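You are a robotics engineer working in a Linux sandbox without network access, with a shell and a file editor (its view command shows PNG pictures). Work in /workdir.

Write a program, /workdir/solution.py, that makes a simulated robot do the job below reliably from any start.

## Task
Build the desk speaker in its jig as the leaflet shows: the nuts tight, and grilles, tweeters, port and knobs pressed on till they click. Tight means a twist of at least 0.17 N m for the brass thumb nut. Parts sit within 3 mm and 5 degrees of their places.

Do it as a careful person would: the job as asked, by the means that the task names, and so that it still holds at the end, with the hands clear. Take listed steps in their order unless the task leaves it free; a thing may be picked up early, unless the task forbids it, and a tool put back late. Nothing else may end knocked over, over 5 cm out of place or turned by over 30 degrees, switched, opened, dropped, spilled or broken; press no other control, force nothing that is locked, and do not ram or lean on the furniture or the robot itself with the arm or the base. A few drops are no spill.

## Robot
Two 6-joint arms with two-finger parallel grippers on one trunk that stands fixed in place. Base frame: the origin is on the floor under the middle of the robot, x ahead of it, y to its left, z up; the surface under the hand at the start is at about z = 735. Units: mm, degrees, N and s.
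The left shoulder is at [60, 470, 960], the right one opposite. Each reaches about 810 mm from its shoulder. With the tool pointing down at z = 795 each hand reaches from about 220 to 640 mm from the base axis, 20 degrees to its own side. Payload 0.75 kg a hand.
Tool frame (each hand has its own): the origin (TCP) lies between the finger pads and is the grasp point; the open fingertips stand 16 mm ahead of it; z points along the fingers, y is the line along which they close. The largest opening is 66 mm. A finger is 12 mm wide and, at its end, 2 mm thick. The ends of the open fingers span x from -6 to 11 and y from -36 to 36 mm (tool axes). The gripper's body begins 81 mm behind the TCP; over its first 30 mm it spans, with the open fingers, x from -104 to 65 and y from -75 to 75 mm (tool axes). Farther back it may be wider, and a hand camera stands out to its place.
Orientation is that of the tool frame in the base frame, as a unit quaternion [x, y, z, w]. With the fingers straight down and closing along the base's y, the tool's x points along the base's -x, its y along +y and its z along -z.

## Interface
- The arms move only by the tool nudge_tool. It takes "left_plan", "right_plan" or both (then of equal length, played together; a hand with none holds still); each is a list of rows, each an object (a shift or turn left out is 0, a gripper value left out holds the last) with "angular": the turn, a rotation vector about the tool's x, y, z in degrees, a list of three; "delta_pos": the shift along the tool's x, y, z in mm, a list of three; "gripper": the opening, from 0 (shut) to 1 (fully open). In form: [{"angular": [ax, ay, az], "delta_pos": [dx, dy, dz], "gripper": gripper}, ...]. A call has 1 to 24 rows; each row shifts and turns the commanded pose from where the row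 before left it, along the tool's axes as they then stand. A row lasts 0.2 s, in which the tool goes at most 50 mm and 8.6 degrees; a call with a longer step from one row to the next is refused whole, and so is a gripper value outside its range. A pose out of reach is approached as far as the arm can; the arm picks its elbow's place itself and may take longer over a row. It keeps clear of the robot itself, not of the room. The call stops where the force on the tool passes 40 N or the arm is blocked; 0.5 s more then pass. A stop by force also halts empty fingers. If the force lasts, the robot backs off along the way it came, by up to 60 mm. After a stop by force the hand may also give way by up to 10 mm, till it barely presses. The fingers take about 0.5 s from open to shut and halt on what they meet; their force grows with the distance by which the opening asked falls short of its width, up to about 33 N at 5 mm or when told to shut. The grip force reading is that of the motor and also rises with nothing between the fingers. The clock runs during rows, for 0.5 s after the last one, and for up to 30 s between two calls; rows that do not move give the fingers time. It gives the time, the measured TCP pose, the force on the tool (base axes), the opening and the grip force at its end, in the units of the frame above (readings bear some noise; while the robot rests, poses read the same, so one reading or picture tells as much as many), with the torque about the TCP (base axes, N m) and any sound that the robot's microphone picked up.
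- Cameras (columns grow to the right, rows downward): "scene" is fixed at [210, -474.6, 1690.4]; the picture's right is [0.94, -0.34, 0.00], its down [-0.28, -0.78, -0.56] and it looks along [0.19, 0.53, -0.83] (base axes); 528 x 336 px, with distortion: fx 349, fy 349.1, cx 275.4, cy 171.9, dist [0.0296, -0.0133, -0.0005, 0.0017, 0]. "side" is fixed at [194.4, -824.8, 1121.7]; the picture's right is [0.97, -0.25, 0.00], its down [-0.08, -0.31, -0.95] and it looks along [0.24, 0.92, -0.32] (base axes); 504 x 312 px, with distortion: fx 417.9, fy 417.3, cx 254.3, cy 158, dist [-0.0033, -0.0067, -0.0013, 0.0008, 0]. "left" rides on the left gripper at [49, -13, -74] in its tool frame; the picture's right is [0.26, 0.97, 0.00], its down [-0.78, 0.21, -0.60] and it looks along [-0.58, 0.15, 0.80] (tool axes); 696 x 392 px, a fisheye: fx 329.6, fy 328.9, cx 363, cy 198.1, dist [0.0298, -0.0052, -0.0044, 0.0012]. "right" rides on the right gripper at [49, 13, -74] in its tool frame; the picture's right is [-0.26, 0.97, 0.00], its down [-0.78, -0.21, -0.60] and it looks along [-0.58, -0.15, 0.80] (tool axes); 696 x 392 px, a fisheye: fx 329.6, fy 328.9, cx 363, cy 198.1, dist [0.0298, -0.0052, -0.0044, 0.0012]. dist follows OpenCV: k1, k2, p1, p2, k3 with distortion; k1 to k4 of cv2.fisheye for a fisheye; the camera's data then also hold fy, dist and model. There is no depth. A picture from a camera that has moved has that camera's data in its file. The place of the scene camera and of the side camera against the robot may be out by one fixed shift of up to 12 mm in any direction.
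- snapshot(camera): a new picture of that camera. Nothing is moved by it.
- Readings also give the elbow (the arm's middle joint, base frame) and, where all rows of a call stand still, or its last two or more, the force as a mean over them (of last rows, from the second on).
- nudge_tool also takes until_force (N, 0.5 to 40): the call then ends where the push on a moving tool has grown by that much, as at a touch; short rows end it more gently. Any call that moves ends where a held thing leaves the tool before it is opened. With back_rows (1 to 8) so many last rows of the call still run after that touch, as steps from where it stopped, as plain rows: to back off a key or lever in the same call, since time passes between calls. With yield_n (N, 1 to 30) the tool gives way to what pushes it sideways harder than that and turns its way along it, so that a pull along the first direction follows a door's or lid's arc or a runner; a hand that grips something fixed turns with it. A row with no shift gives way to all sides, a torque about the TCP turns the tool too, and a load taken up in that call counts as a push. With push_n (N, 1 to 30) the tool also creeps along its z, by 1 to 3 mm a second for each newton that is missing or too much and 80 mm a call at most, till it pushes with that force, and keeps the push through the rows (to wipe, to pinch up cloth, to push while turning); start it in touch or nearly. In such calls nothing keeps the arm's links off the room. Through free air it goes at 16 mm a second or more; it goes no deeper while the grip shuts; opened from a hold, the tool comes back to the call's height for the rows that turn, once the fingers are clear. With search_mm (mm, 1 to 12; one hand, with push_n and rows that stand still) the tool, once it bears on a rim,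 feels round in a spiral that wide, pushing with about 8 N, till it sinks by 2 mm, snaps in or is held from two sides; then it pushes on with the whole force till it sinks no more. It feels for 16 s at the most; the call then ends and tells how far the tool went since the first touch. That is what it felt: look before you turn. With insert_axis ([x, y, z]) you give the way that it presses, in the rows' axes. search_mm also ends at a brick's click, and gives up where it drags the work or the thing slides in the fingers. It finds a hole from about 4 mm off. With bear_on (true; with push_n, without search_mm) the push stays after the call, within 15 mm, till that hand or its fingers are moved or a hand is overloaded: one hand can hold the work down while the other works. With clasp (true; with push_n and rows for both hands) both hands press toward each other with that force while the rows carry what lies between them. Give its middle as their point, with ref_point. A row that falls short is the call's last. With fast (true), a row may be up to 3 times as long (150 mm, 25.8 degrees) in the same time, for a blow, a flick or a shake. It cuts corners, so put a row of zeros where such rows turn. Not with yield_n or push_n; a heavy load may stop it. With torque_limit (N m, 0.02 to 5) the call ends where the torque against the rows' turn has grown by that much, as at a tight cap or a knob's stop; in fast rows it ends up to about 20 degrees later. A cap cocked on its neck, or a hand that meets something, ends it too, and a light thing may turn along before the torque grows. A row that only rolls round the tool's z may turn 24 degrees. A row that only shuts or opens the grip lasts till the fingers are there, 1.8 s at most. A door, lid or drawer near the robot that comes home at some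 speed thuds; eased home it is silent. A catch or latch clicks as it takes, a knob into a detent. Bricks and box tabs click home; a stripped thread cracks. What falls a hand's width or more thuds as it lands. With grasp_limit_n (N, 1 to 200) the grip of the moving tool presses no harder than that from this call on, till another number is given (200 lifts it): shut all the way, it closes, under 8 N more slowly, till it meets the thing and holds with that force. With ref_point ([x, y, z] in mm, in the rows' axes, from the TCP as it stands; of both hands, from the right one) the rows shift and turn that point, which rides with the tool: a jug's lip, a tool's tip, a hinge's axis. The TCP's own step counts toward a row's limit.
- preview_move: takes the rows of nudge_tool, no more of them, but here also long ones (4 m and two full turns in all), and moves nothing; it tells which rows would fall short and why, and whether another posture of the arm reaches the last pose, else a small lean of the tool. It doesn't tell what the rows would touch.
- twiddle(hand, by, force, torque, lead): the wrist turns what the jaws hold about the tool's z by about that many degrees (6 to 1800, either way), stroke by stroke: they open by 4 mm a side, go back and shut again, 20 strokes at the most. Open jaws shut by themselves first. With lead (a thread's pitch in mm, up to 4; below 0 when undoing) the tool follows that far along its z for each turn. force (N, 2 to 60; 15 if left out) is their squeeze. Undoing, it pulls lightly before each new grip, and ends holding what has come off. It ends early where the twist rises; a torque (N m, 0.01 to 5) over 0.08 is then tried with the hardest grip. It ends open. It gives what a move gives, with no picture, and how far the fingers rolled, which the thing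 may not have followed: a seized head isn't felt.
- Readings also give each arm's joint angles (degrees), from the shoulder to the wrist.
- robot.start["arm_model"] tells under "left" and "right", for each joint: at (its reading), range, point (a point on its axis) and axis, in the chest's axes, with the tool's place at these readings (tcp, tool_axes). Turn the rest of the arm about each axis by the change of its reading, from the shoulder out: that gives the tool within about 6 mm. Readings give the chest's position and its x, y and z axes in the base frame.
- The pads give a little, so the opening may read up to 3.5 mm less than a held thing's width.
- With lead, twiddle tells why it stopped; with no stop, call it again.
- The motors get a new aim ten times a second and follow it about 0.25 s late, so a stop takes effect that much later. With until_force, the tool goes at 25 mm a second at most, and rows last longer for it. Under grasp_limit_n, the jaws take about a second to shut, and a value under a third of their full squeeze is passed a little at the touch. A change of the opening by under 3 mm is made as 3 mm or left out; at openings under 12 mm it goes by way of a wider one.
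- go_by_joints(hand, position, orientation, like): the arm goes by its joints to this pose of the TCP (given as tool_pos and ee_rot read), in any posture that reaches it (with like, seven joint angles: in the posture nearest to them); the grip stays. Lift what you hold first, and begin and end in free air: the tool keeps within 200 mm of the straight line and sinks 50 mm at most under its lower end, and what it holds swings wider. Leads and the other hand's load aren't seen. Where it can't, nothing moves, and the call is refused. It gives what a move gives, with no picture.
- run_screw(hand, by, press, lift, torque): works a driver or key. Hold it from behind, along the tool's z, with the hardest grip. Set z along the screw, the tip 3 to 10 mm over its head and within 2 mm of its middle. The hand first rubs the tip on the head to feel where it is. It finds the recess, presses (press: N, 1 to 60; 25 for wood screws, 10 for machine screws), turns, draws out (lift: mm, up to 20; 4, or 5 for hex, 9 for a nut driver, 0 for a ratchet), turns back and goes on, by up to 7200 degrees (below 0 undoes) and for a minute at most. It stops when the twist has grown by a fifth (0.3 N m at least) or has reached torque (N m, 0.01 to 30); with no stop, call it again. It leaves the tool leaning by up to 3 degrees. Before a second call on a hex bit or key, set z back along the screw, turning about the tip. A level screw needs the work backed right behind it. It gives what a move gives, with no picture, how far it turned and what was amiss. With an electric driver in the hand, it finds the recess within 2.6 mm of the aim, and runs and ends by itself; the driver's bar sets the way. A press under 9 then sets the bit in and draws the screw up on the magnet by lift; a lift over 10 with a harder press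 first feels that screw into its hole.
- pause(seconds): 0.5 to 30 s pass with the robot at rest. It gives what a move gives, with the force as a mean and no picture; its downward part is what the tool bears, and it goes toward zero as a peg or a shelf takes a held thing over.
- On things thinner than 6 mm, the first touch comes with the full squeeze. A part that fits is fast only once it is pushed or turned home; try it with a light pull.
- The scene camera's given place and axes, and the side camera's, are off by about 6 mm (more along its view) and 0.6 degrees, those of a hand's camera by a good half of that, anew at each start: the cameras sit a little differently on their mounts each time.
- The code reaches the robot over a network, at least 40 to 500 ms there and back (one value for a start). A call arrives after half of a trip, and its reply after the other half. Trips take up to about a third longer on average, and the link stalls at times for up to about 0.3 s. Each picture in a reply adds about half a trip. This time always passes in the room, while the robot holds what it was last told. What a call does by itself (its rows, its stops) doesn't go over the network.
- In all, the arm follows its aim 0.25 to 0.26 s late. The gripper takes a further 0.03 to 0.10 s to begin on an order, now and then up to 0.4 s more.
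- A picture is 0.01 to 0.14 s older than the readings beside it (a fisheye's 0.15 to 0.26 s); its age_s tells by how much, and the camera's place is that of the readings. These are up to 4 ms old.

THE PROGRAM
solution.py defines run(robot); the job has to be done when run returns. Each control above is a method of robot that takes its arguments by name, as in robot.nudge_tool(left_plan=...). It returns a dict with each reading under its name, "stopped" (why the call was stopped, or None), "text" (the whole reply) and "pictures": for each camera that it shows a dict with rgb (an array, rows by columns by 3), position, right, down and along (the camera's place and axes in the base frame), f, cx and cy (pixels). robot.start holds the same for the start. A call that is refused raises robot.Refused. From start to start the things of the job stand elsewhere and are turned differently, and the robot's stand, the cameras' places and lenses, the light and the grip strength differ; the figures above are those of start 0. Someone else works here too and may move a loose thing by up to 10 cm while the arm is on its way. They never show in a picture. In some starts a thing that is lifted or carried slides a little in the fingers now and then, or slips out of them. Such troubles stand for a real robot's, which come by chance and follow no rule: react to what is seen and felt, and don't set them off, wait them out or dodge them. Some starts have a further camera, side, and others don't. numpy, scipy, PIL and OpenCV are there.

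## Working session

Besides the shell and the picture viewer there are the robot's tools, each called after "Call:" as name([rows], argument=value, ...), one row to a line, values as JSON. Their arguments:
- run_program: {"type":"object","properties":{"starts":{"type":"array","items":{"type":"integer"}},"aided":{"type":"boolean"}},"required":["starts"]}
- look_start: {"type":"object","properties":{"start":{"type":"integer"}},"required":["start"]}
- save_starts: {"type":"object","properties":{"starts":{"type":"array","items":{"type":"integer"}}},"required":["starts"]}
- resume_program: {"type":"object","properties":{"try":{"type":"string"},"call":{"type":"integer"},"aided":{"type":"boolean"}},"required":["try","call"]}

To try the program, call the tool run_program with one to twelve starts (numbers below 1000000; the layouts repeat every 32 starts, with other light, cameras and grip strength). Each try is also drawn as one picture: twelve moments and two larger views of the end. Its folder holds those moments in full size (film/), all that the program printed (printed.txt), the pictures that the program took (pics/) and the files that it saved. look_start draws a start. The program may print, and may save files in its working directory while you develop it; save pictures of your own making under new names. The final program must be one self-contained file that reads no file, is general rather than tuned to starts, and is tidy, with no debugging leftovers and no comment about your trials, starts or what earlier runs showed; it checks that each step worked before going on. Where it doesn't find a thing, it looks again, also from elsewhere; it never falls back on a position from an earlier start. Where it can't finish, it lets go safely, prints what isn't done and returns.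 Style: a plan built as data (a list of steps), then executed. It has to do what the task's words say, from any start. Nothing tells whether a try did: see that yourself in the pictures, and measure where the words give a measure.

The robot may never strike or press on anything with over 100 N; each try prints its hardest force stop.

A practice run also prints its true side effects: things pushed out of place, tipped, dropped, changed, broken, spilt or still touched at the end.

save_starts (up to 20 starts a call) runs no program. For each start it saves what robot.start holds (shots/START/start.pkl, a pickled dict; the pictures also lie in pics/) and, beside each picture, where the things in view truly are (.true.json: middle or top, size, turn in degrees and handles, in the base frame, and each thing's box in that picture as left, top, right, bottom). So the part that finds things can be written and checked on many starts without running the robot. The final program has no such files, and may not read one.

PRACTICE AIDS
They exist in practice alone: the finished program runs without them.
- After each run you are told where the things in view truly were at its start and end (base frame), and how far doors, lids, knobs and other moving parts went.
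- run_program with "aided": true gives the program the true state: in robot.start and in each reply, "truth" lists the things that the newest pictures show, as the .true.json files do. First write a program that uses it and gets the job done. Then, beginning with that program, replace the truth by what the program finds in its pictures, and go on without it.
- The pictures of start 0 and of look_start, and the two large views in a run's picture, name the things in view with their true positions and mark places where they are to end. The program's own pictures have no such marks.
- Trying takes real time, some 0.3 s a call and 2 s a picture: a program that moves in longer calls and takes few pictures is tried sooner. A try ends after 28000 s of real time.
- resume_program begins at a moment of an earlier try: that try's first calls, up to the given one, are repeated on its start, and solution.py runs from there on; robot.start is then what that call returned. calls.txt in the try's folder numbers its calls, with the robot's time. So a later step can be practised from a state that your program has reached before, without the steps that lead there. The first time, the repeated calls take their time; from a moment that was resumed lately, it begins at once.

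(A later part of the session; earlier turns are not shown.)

View /workdir/tmp/a.png

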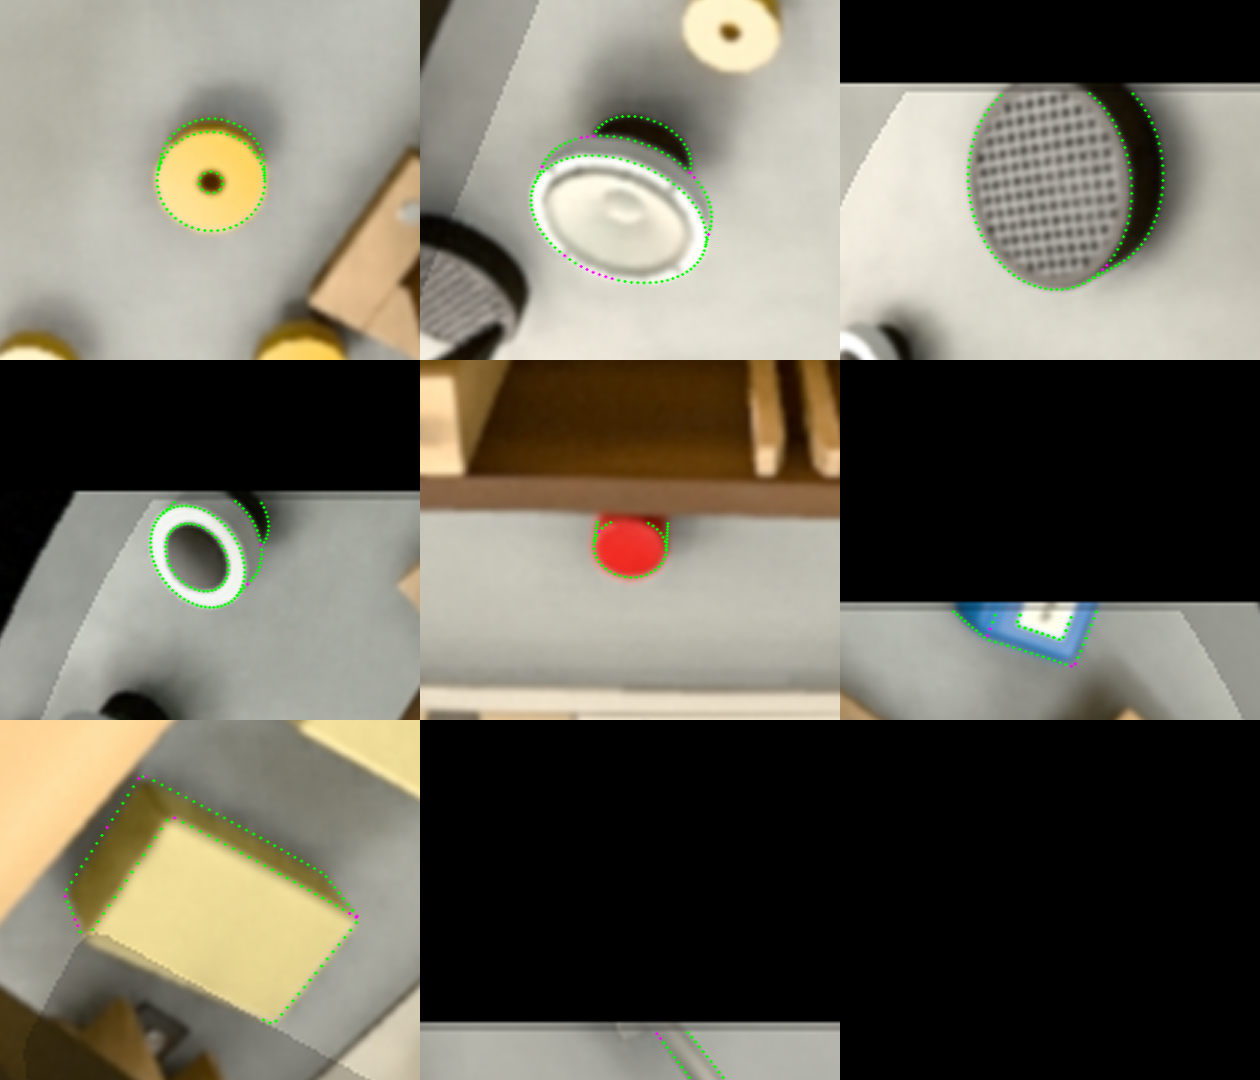

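```bash
cd /workdir; ls; ls src tmp runs | head -100; cat src/a_base.py src/b_shape.py
```

```text
pics
runs
shots
solution.py
src
start0
tmp
runs:
003_start0
004_start0
005_start0
005_start16
005_start5

src:
a_base.py
b_shape.py
c_view.py
d_models.py

tmp:
a.png
b.png
dev.py
dims.py
fing.py
fits.pkl
fr.py
fr2.py
geo.py
ke.py
kin.py
m0.png
m1.png
mont.py
plot.py
pm.py
pm2.py
pm3.py
pnp0.py
s0_left.png
s0_right.png
s0_scene.png
s0_side.png
truths.py
xlib.py
xlib2.py
zoom.py
import cv2
import numpy as np
from scipy.spatial.transform import Rotation

cv2.setNumThreads(1)

# ---------------------------------------------------------------------------------------------
# Poses: 4 x 4 matrices, millimetres and degrees
# ---------------------------------------------------------------------------------------------

UP = np.array([0.0, 0.0, 1.0])
TABLE = 735.0


def rot_y(angle):
    c, s = np.cos(np.radians(angle)), np.sin(np.radians(angle))
    return np.array([[c, 0, s], [0, 1, 0], [-s, 0, c]])


def rot_z(angle):
    c, s = np.cos(np.radians(angle)), np.sin(np.radians(angle))
    return np.array([[c, -s, 0], [s, c, 0], [0, 0, 1]])


def rot(vector):
    return cv2.Rodrigues(np.radians(np.asarray(vector, float)))[0]


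def rotvec(R):
    return Rotation.from_matrix(R).as_rotvec(degrees=True)


def pose(p=(0, 0, 0), R=None):
    T = np.eye(4)
    T[:3, 3] = p
    if R is not None:
        T[:3, :3] = R
    return T


def upright(x, y, z, yaw=0.0):
    return pose((x, y, z), rot_z(yaw))


def inv(T):
    return pose(-T[:3, :3].T @ T[:3, 3], T[:3, :3].T)


def apply(T, points):
    return np.asarray(points, float) @ T[:3, :3].T + T[:3, 3]


def shifted(T, by):
    return pose(T[:3, 3] + by, T[:3, :3])


def lifted(T, height):
    return shifted(T, height * UP)


def turned(T, R, pivot):
    return pose(pivot + R @ (T[:3, 3] - pivot), R @ T[:3, :3])


def twisted(T, twist, pivot):
    """T turned by twist[3:] about the pivot, then shifted by twist[:3]."""
    return shifted(turned(T, rot(twist[3:]), pivot), twist[:3])


def twist_between(A, B, pivot):
    """The twist about the pivot that takes A to B."""
    D = B @ inv(A)
    return np.r_[apply(D, pivot) - pivot, rotvec(D[:3, :3])]


def yaw_of(T):
    return np.degrees(np.arctan2(T[1, 0] - T[0, 1], T[0, 0] + T[1, 1]))


def tilt_of(T):
    return np.degrees(np.arccos(np.clip(T[2, 2], -1, 1)))


def wrap(angle, period=360.0):
    return (angle + period / 2) % period - period / 2


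def unit(v):
    return v / np.maximum(np.linalg.norm(v, axis=-1, keepdims=True), 1e-12)


def distance(A, B):
    """The level distance between two poses."""
    return float(np.linalg.norm(A[:2, 3] - B[:2, 3]))


# ---------------------------------------------------------------------------------------------
# Shapes: coloured boxes and upright cylinders
# ---------------------------------------------------------------------------------------------

SIDE_SHADE = 0.55


def box(x, y, z, colour, edges=True):
    return "box", np.array([sorted(x), sorted(y), sorted(z)], float).T.ravel(), colour, edges


def cylinder(x, y, z, diameter, colour, edges=True):
    return "cylinder", np.array([x, y, z[0], diameter / 2, 0, z[1]], float), colour, edges


def spot(x, y, z, diameter, colour):
    """A hole or a round patch in a top face."""
    return cylinder(x, y, (z, z + 0.02), diameter, colour)


def span(middle, size):
    return middle - size / 2, middle + size / 2


class Shape:
    """A rigid thing made of solids, with points spread along its edges."""

    def __init__(self, solids, spacing=3.0):
        solids = sorted(solids, key=lambda solid: solid[0])
        self.solids = solids
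        self.boxes = np.array([s[1] for s in solids if s[0] == "box"]).reshape(-1, 6)
        self.cylinders = np.array([s[1] for s in solids if s[0] == "cylinder"]).reshape(-1, 6)
        self.colours = np.array([s[2] for s in solids], float)
        self.spacing = spacing
        rows = [np.c_[points, tangents, np.full(len(points), i)]
                for i, (kind, size, _, edges) in enumerate(solids) if edges
                for points, tangents in (self._box_edges if kind == "box" else self._rims)(size)]
        self.rigid_edges = np.vstack(rows + [np.zeros((0, 7))])
        ends = np.vstack([self.boxes[:, :3], self.boxes[:, 3:]] + [
            [[x - r, y - r, z0], [x + r, y + r, z1]] for x, y, z0, r, _, z1 in self.cylinders])
        self.low, self.high = ends.min(0), ends.max(0)

    def _spread(self, start, end):
        count = max(1, int(np.linalg.norm(end - start) / self.spacing))
        along = (np.arange(count) + 0.5)[:, None] / count
        return start + along * (end - start), np.tile(unit(end - start), (count, 1))

    def _box_edges(self, size):
        for axis in range(3):
            for a in (0, 3):
                for b in (0, 3):
                    i, j = (axis + 1) % 3, (axis + 2) % 3
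                    start = size[:3].copy()
                    start[i], start[j] = size[i + a], size[j + b]
                    end = start.copy()
                    end[axis] = size[axis + 3]
                    if end[axis] - start[axis] > 1.0:
                        yield self._spread(start, end)

    def _rims(self, size):
        x, y, z0, radius, _, z1 = size
        angle = np.linspace(0, 2 * np.pi, max(10, int(2 * np.pi * radius / self.spacing)), False)
        c, s = np.cos(angle), np.sin(angle)
        for z in (z1, z0) if z1 - z0 > 0.5 else (z1,):
            yield np.c_[x + radius * c, y + radius * s, z + 0 * c], np.c_[-s, c, 0 * c]

    def edges(self, eye):
        """Rows of point, tangent and solid, with the cylinders' outlines as seen from the eye."""
        rows = [self.rigid_edges]
        for i, (x, y, z0, radius, _, z1) in enumerate(self.cylinders, len(self.boxes)):
            away = np.hypot(eye[0] - x, eye[1] - y)
            if self.solids[i][3] and z1 - z0 > 2 and away > radius * 1.2:
                for side in (-1, 1):
                    a = np.arctan2(eye[1] - y, eye[0] - x) + side * np.arccos(radius / away)
                    foot = np.array([x + radius * np.cos(a), y + radius * np.sin(a), z0])
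                    points, tangents = self._spread(foot, foot + (z1 - z0) * UP)
                    rows.append(np.c_[points, tangents, np.full(len(points), i)])
        return np.vstack(rows)

    def cast(self, eye, rays):
        """How far each ray goes till it meets the shape, and the colour there."""
        reach = np.full(len(rays), np.inf)
        colour = np.zeros((len(rays), 3))
        inverse = 1 / np.where(np.abs(rays) < 1e-9, 1e-9, rays)
        a, b = (self.low - eye) * inverse, (self.high - eye) * inverse
        near = np.flatnonzero(np.minimum(a, b).max(1) <= np.maximum(a, b).min(1))
        if not len(near):
            return reach, colour
        rays, inverse = rays[near], inverse[near]

        def slab(table, axis):
            a = np.outer(inverse[:, axis], table[:, axis] - eye[axis])
            b = np.outer(inverse[:, axis], table[:, axis + 3] - eye[axis])
            return np.minimum(a, b), np.maximum(a, b)

        (x0, x1), (y0, y1) = slab(self.boxes, 0), slab(self.boxes, 1)
        offset = self.cylinders[:, :2] - eye[:2]
        flat = np.maximum((rays[:, :2] ** 2).sum(1), 1e-12)[:, None]
        middle = rays[:, :2] @ offset.T / flat
        half = middle ** 2 - ((offset ** 2).sum(1) - self.cylinders[:, 3] ** 2) / flat
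        half = np.where(half > 0, np.sqrt(np.abs(half)), -1.0)
        side_in = np.hstack([np.maximum(x0, y0), middle - half])
        side_out = np.hstack([np.minimum(x1, y1), middle + half])
        top_in, top_out = slab(np.vstack([self.boxes, self.cylinders]), 2)
        enter = np.maximum(side_in, top_in)
        enter[(enter > np.minimum(side_out, top_out)) | (enter < 0)] = np.inf
        first = np.arange(len(rays)), enter.argmin(1)
        reach[near] = enter[first]
        shade = np.where(top_in[first] > side_in[first], 1.0, SIDE_SHADE)
        colour[near] = self.colours[first[1]] * shade[:, None]
        return reach, colour

    def gap(self, points):
        """The distance of each point from the shape, below zero inside it."""
        b, c = self.boxes, self.cylinders
        outside = np.maximum(b[:, :3] - points[:, None], points[:, None] - b[:, 3:])
        radial = np.linalg.norm(points[:, None, :2] - c[:, :2], axis=2) - c[:, 3]
        axial = np.maximum(c[:, 2] - points[:, 2:], points[:, 2:] - c[:, 5])
        outside = np.concatenate([outside, np.stack([radial, axial, axial * 0 - 1e3], 2)], 1)
        signed = np.linalg.norm(np.maximum(outside, 0), axis=2) + np.minimum(outside.max(2), 0)
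        return signed.min(1)


def cast_scene(things, eye, rays):
    """Casts rays against (shape, pose) pairs and the table: their reach, colour and thing."""
    reach = np.where(rays[:, 2] < 0, (TABLE - 0.5 - eye[2]) / np.minimum(rays[:, 2], -1e-9), 1e5)
    colour = np.tile(np.array(GREY, float), (len(rays), 1))
    which = np.full(len(rays), -1)
    for i, (shape, T) in enumerate(things):
        far, seen = shape.cast(apply(inv(T), eye), rays @ T[:3, :3])
        nearer = far < reach + (30 if i == 0 else 0) * (which < 0)
        reach[nearer], colour[nearer], which[nearer] = far[nearer], seen[nearer], i
    return reach, colour, which
```

```bash
cd /workdir; cat src/c_view.py src/d_models.py tmp/dev.py tmp/xlib2.py
```

```text
# ---------------------------------------------------------------------------------------------
# Pictures, and fitting shapes to their edges
# ---------------------------------------------------------------------------------------------

class Fit:
    """A fitted pose: how well it is pinned down, and what share of its edges was found."""

    def __init__(self, T, information=None, share=0.0, count=0):
        self.T, self.information, self.share, self.count = T, information, share, count


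class View:
    """One picture of a hand's fisheye camera, with the camera's pose T."""

    def __init__(self, picture, T):
        self.T = T
        self.image = cv2.GaussianBlur(picture["rgb"].astype(np.float32), (0, 0), 0.7)
        self.focal = np.array([picture["f"], picture.get("fy", picture["f"])])
        self.centre = np.array([picture["cx"], picture["cy"]])
        self.dist = np.asarray(picture["dist"], float)
        self.size = np.array(self.image.shape[1::-1])
        self.free = np.zeros(self.image.shape[:2], np.uint8)
        cv2.circle(self.free, tuple(int(c) for c in self.centre), int(1.08 * self.focal[0]), 1, -1)
        self.free[:3] = self.free[-3:] = self.free[:, :3] = self.free[:, -3:] = 0

    @property
    def eye(self):
        return self.T[:3, 3]

    def _bent(self, angle):
        return angle * np.polyval(np.r_[self.dist[::-1], 1], angle ** 2)

    def project(self, points):
        local = (points - self.eye) @ self.T[:3, :3]
        radius = np.maximum(np.hypot(local[..., 0], local[..., 1]), 1e-9)
        angle = np.arctan2(radius, local[..., 2])
        bent = np.where(angle < 1.4, self._bent(angle), angle + 0.1)
        return self.centre + self.focal * local[..., :2] * (bent / radius)[..., None]

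    def rays(self, pixels):
        flat = (np.asarray(pixels, float) - self.centre) / self.focal
        bent = np.maximum(np.linalg.norm(flat, axis=-1), 1e-9)
        angle = bent
        for _ in range(4):
            angle = angle + bent - self._bent(angle)
        local = np.concatenate([flat * (np.sin(angle) / bent)[..., None], np.cos(angle)[..., None]], -1)
        return local @ self.T[:3, :3].T

    def on_level(self, pixels, z):
        rays = self.rays(pixels)
        return self.eye + rays * ((z - self.eye[2]) / np.minimum(rays[..., 2:], -1e-3))

    def sample(self, pixels, image=None):
        image = self.image if image is None else image
        grid = np.asarray(pixels, np.float32).reshape(len(pixels), -1, 2)
        values = cv2.remap(image, grid, None, cv2.INTER_LINEAR, borderMode=cv2.BORDER_REPLICATE)
        return values.reshape(np.shape(pixels)[:-1] + image.shape[2:])

    def shows(self, pixels):
        u = np.clip(np.rint(pixels), 0, self.size - 1).astype(int)
        return self.free[u[..., 1], u[..., 0]] > 0

    def normals(self, points, tangents):
        pixels = self.project(points)
        along = unit(self.project(points + 0.1 * tangents) - pixels)
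        return pixels, np.c_[-along[:, 1], along[:, 0]]

    def visible_edges(self, shape, T, others=(), most=500):
        """The shape's edge points in sight, with the colour step that is expected across each."""
        rows = shape.edges(apply(inv(T), self.eye))
        rows = rows[self.shows(self.project(apply(T, rows[:, :3])))]
        if len(rows) > 4 * most:
            rows = rows[np.linspace(0, len(rows) - 1, 4 * most).astype(int)]
        points = apply(T, rows[:, :3])
        pixels, normals = self.normals(points, rows[:, 3:6] @ T[:3, :3].T)
        rays = self.rays(np.vstack([pixels, pixels - 1.3 * normals, pixels + 1.3 * normals]))
        reach, colour, _ = cast_scene([(shape, T), *others], self.eye, rays)
        reach, colour = reach.reshape(3, -1), colour.reshape(3, -1, 3)
        step = colour[2] - colour[1]
        contrast = np.linalg.norm(step, axis=1) / (np.linalg.norm(colour[1] + colour[2], axis=1) + 1)
        seen = (reach[0] > np.linalg.norm(points - self.eye, axis=1) - 0.3) & (contrast > 0.06)
        return rows[seen], unit(step[seen])

    def edge_offsets(self, pixels, normals, steps, reach):
        """How far along its normal each edge lies in the picture, and how marked it is."""
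        offsets = np.arange(-reach - 1.5, reach + 1.6, 0.5)
        line = pixels[:, None] + offsets[None, :, None] * normals[:, None]
        aside = np.c_[normals[:, 1], -normals[:, 0]][:, None]
        profile = sum(self.sample(line + k * aside) for k in (-1.2, 0, 1.2)) / 3
        change = profile[:, 2:] - profile[:, :-2]
        size = np.linalg.norm(change, axis=2)
        agreement = np.einsum("nkc,nc->nk", change, steps) / (size + 1e-3)
        slope = size * np.clip(0.25 + 1.5 * agreement, 0, 1) * self.shows(line[:, 1:-1])
        middle = slope[:, 1:-1]
        peak = (middle >= slope[:, :-2]) & (middle > slope[:, 2:])
        marked = middle / (np.linalg.norm(profile[:, 2:-2], axis=2) + 60)
        merit = np.minimum(marked, 0.1) * peak * np.exp(-0.8 * (offsets[2:-2] / reach) ** 2)
        i, k = np.arange(len(pixels)), merit.argmax(1)
        a, b, c = slope[i, k], slope[i, k + 1], slope[i, k + 2]
        fine = np.clip(0.25 * (c - a) / np.maximum(2 * b - a - c, 1e-6), -0.3, 0.3)
        return offsets[2:-2][k] + fine, marked[i, k] * peak[i, k]

    def fit(self, shape, start, leeway, pivot=None, others=(), reaches=(6, 3, 2), prior=None):
        """Moves the shape from its start pose onto the picture's edges.

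        leeway: how far the pose may be from the prior, as a twist about the pivot."""
        prior = start if prior is None else prior
        pivot = prior[:3, 3] if pivot is None else pivot
        stiffness = np.diag(1 / np.square(leeway)) if np.ndim(leeway) == 1 else np.linalg.inv(leeway)
        twist = twist_between(prior, start, pivot)
        for reach in reaches:
            T = twisted(prior, twist, pivot)
            rows, steps = self.visible_edges(shape, T, others)
            if len(rows) < 6:
                return Fit(T)
            points = apply(T, rows[:, :3])
            pixels, normals = self.normals(points, rows[:, 3:6] @ T[:3, :3].T)
            offsets, marked = self.edge_offsets(pixels, normals, steps, reach)
            pull = np.stack([((self.project(points + 0.1 * e) - pixels) * normals).sum(1) * 10
                             for e in np.eye(3)], 1)
            J = np.hstack([pull, np.radians(np.cross(points - pivot - twist[:3], pull))])
            trust = np.clip((marked - 0.012) / 0.04, 0, 1) * min(1.0, 60 / len(rows))
            change = np.zeros(6)
            for scale in np.geomspace(reach, max(0.5, reach / 6), 7):
                weight = trust / (1 + ((offsets - J @ change) / scale) ** 2) ** 2 / max(0.5, reach / 6) ** 2
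                information = J.T @ (J * weight[:, None])
                change = np.linalg.solve(information + stiffness, J.T @ (weight * offsets) - stiffness @ twist)
            twist = twist_between(prior, twisted(T, change, pivot + twist[:3]), pivot)
        found = (np.abs(offsets - J @ change) < 1.0) & (marked > 0.02)
        return Fit(twisted(prior, twist, pivot), information, found.mean(), int(found.sum()))

    def best_shifts(self, shape, T, radius, others=(), count=1):
        """The shifts in the picture that lay most of the shape's edges on matching ones."""
        rows, steps = self.visible_edges(shape, T, others, most=300)
        if len(rows) < 6:
            return []
        pick = np.linspace(0, len(rows) - 1, min(len(rows), 250)).astype(int)
        rows, steps = rows[pick], steps[pick]
        pixels, normals = self.normals(apply(T, rows[:, :3]), rows[:, 3:6] @ T[:3, :3].T)
        soft = cv2.GaussianBlur(self.image, (0, 0), 1.5)
        scale = (self.free / (np.linalg.norm(soft, axis=2) + 60))[..., None].astype(np.float32)
        slopes = np.dstack([np.gradient(soft, axis=1) * scale, np.gradient(soft, axis=0) * scale])
        slopes = np.pad(slopes, ((radius, radius), (radius, radius), (0, 0)))
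        total = np.zeros((radius + 1, radius + 1), np.float32)
        for (u, v), normal, step in zip(np.rint(pixels).astype(int), normals, steps):
            patch = slopes[v:v + 2 * radius + 1:2, u:u + 2 * radius + 1:2]
            total += np.clip(patch @ np.outer(normal, step).ravel().astype(np.float32), -0.01, 0.03)
        peaks = np.argwhere(total == cv2.dilate(total, np.ones((5, 5))))
        peaks = peaks[np.argsort(-total[tuple(peaks.T)])[:count]]
        return [(total[v, u] / len(rows) / 0.03, pixels.mean(0), 2.0 * np.array([u, v]) - radius)
                for v, u in peaks]

    def search(self, shape, prior, leeway, pivot, radius, others=(), variants=(), tries=2):
        """Fits a shape that may be far from its prior in the picture."""
        starts = []
        for T in (prior, *variants):
            for score, middle, shift in self.best_shifts(shape, T, radius, others, tries):
                a, b = self.rays([middle, middle + shift])
                starts.append((score, turned(T, rot(np.degrees(np.cross(a, b))), self.eye)))
        starts.sort(key=lambda start: -start[0])
        fits = [self.fit(shape, T, leeway, pivot, others, (12, 8, 5, 3, 2), prior) for _, T in starts[:tries]]
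        return max(fits, key=lambda fit: fit.share, default=Fit(prior))

GREY=(165,165,162)
import sys,glob,pickle,json,time
for f in sorted(glob.glob('/workdir/src/[a-z]_*.py')): exec(compile(open(f).read(),f,'exec'))
np.set_printoptions(suppress=True,precision=2,linewidth=200)
def loadpic(f):
    p=json.load(open(f.replace('.png','.json')))
    p={k:(np.array(v) if isinstance(v,list) else v) for k,v in p.items()}
    p['rgb']=cv2.imread(f)[...,::-1].copy(); return p
def campose(p): return pose(p['position'],Rotation.from_matrix(np.array([p['right'],p['down'],p['along']]).T).as_matrix())
def overlay(view,things,s=2,box=None,others=(),gamma=.8,rgb=None):
    im=view.image if rgb is None else rgb
    im=(255*(np.clip(im,0,255)/255.)**gamma*np.where(view.free,1,.8)[...,None]).astype(np.uint8)[...,::-1]
    x0,y0,x1,y1=box or (0,0,*view.size)
    z=cv2.warpAffine(im,np.array([[s,0,-x0*s],[0,s,-y0*s]],float),(int((x1-x0)*s),int((y1-y0)*s)),flags=cv2.INTER_CUBIC)
    for i,(sh,T) in enumerate(things):
        rows,st=view.visible_edges(sh,T,[t for j,t in enumerate(things) if j!=i]+list(others),most=5000)
        if not len(rows): continue
        px,n=view.normals(apply(T,rows[:,:3]),rows[:,3:6]@T[:3,:3].T); off,m=view.edge_offsets(px,n,st,2)
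        for p,o,k in zip(px,off,m): cv2.circle(z,tuple(np.rint((p-[x0,y0])*s*16).astype(int)),14,(0,255,0) if abs(o)<1 and k>.02 else (255,0,255),-1,cv2.LINE_AA,4)
    return z
def tile(ims,cols,out='/workdir/tmp/a.png'):
    ims=list(ims)
    while len(ims)%cols: ims.append(np.zeros_like(ims[0]))
    cv2.imwrite(out,np.vstack([np.hstack(ims[i:i+cols]) for i in range(0,len(ims),cols)]))
import numpy as np, time, pickle
from scipy.spatial.transform import Rotation as Rot
np.set_printoptions(suppress=True,precision=2,linewidth=200)
DOWN=np.diag([-1.,1,-1])
def Rz(a): c,s=np.cos(np.radians(a)),np.sin(np.radians(a)); return np.array([[c,-s,0],[s,c,0],[0,0,1]])
def Ry(a): c,s=np.cos(np.radians(a)),np.sin(np.radians(a)); return np.array([[c,0,s],[0,1,0],[-s,0,c]])
def ori(yaw=0,pitch=0): return Rz(yaw)@Ry(-pitch)@DOWN
SH={'left':np.array([60,470,960.]),'right':np.array([60,-470,960.])}
SG={'left':np.array([-1,1,1,-1,1,-1]),'right':np.ones(6)}
def fk(h,a):
    R=Rz(a[0])@Ry(a[1]); p=SH[h]+R@[59.55,0,300]; R=R@Ry(a[2]); p=p+R@[0,0,300]
    R=R@Rz(a[3])@Ry(a[4])@Rz(a[5]); return p+199.7*R[:,2],R
def ik(h,p,R):
    w=np.array(p)-199.7*R[:,2]-SH[h]; a1=np.degrees(np.arctan2(w[1],w[0])); r=np.hypot(w[0],w[1]); d=np.linalg.norm(w)
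    U=np.hypot(59.55,300); b=np.degrees(np.arctan2(59.55,300))
    c=(d*d-U*U-9e4)/(2*U*300)
    if abs(c)>1: return None
    e=np.arccos(c); a2=np.degrees(np.arctan2(r,w[2])-np.arctan2(300*np.sin(e),U+300*c))-b; a3=np.degrees(e)+b
    M=(Rz(a1)@Ry(a2+a3)).T@R
    return np.array([a1,a2,a3,np.degrees(np.arctan2(M[1,2],M[0,2])),np.degrees(np.arccos(M[2,2])),np.degrees(np.arctan2(M[2,1],-M[2,0]))])
class X:
    def __init__(s,robot):
        s.robot=robot; r=s.r=robot.start; s.log=[]
        s.cmd={h:s.meas(h) for h in SH}
        s.cam={}
        for h in SH:
            p=r['pictures'][h]; t,R=s.meas(h)
            s.cam[h]=(R.T@(p['position']-t),R.T@np.array([p['right'],p['down'],p['along']]).T)
    def meas(s,h): return np.array(s.r[h+'_tool_pos']),Rot.from_quat(s.r[h+'_ee_rot']).as_matrix()
    def q(s,h): return np.array(s.r[h+'_joint angles'])[[0,1,3,4,5,6]]*SG[h]
    def extra(s,r):
        return [l for l in r['text'].split('\n') if not (l.startswith(('left_','right_','chest','time','stops so far')) or 'joints allow' in l)]
    def rows(s,h,p,R,g=None,step=40,n=None):
        p0,R0=s.cmd[h]; p=np.array(p,float)
        rv=Rot.from_matrix(R0.T@R).as_rotvec()
        n=n or int(max(1,np.ceil(np.linalg.norm(p-p0)/step),np.ceil(np.degrees(np.linalg.norm(rv))/8)))
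        rows=[];Rc=R0
        for i in range(n):
            rows.append({'delta_pos':list(Rc.T@(p-p0)/n),'angular':list(np.degrees(rv)/n)})
            if g is not None: rows[-1]['gripper']=g
            Rc=Rc@Rot.from_rotvec(rv/n).as_matrix()
        s.cmd[h]=(p,R)
        return rows
    def jrows(s,h,a,g=None):
        a0=ik(h,*s.cmd[h]); rows=[]
        for i in range(1,21): rows_i=None
        ps=[fk(h,a0+(a-a0)*t) for t in np.linspace(0,1,11)]
        n=int(np.ceil(max(1,max(np.linalg.norm(u[0]-v[0])/4.5 for u,v in zip(ps,ps[1:])),max(np.degrees(Rot.from_matrix(u[1].T@v[1]).magnitude())/.8 for u,v in zip(ps,ps[1:])))))
        for i in range(1,n+1): rows+=s.rows(h,*fk(h,a0+(a-a0)*i/n),g,n=1)
        return rows
    def note(s,tag,say=False):
        r=s.r; ex=s.extra(r)
        s.log.append(dict(tag=tag,cmd=dict(s.cmd),r={k:v for k,v in r.items() if k not in('pictures','truth')}))
        if ex or say: print(tag,'t',r['time'],r['stopped'],ex)
    def play(s,plans,tag='',**kw):
        n=max(map(len,plans.values()))
        for v in plans.values(): v+=[{}]*(n-len(v))
        for i in range(0,n,24):
            r=s.r=s.robot.nudge_tool(**{h+'_plan':v[i:i+24] for h,v in plans.items()},**kw)
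            if s.extra(r): break
        s.note(tag)
        if r['stopped'] or 'out of reach' in r['text']:
            for h in plans: s.cmd[h]=s.meas(h)
        return r
    def pause(s,t,tag='pause'): s.r=s.robot.pause(seconds=t); s.note(tag)
    def go(s,h,p,R,g=None,step=40,tag='go',**kw): return s.play({h:s.rows(h,p,R,g,step)},tag,**kw)
    def goj(s,h,p,R,g=None,tag='goj'):
        a=ik(h,p,R)
        if a is None or a[2]<25 or not 8<a[4]<122 or abs(a[3])>80: print('skip',h,p,a); return None
        return s.play({h:s.jrows(h,a,g)},tag)
    def snap(s,c):
        r=s.robot.snapshot(camera=c); s.log.append(dict(snap=c,pic={k:v for k,v in r['pictures'][c].items() if k!='rgb'},r=s.log[-1].get('r') if s.log else None)); return r['pictures'][c]
    def viewpose(s,h,target,az,el,dist,up=0):
        a,e=np.radians([az,el+up]); along=np.array([np.cos(a)*np.cos(e),np.sin(a)*np.cos(e),-np.sin(e)])
        e0=np.radians(el); d=np.array([np.cos(a)*np.cos(e0),np.sin(a)*np.cos(e0),-np.sin(e0)])
        right=np.array([-np.sin(a),np.cos(a),0]); Rc=np.array([right,np.cross(along,right),along]).T
        R=Rot.from_matrix(Rc@s.cam[h][1].T).as_matrix(); return np.array(target)-dist*d-R@s.cam[h][0],R
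    def view(s,h,*a,g=None,**k):
        if s.goj(h,*s.viewpose(h,*a,**k),g): return s.snap(h)
    def done(s): pickle.dump(s.log,open('log.pkl','wb'))
```

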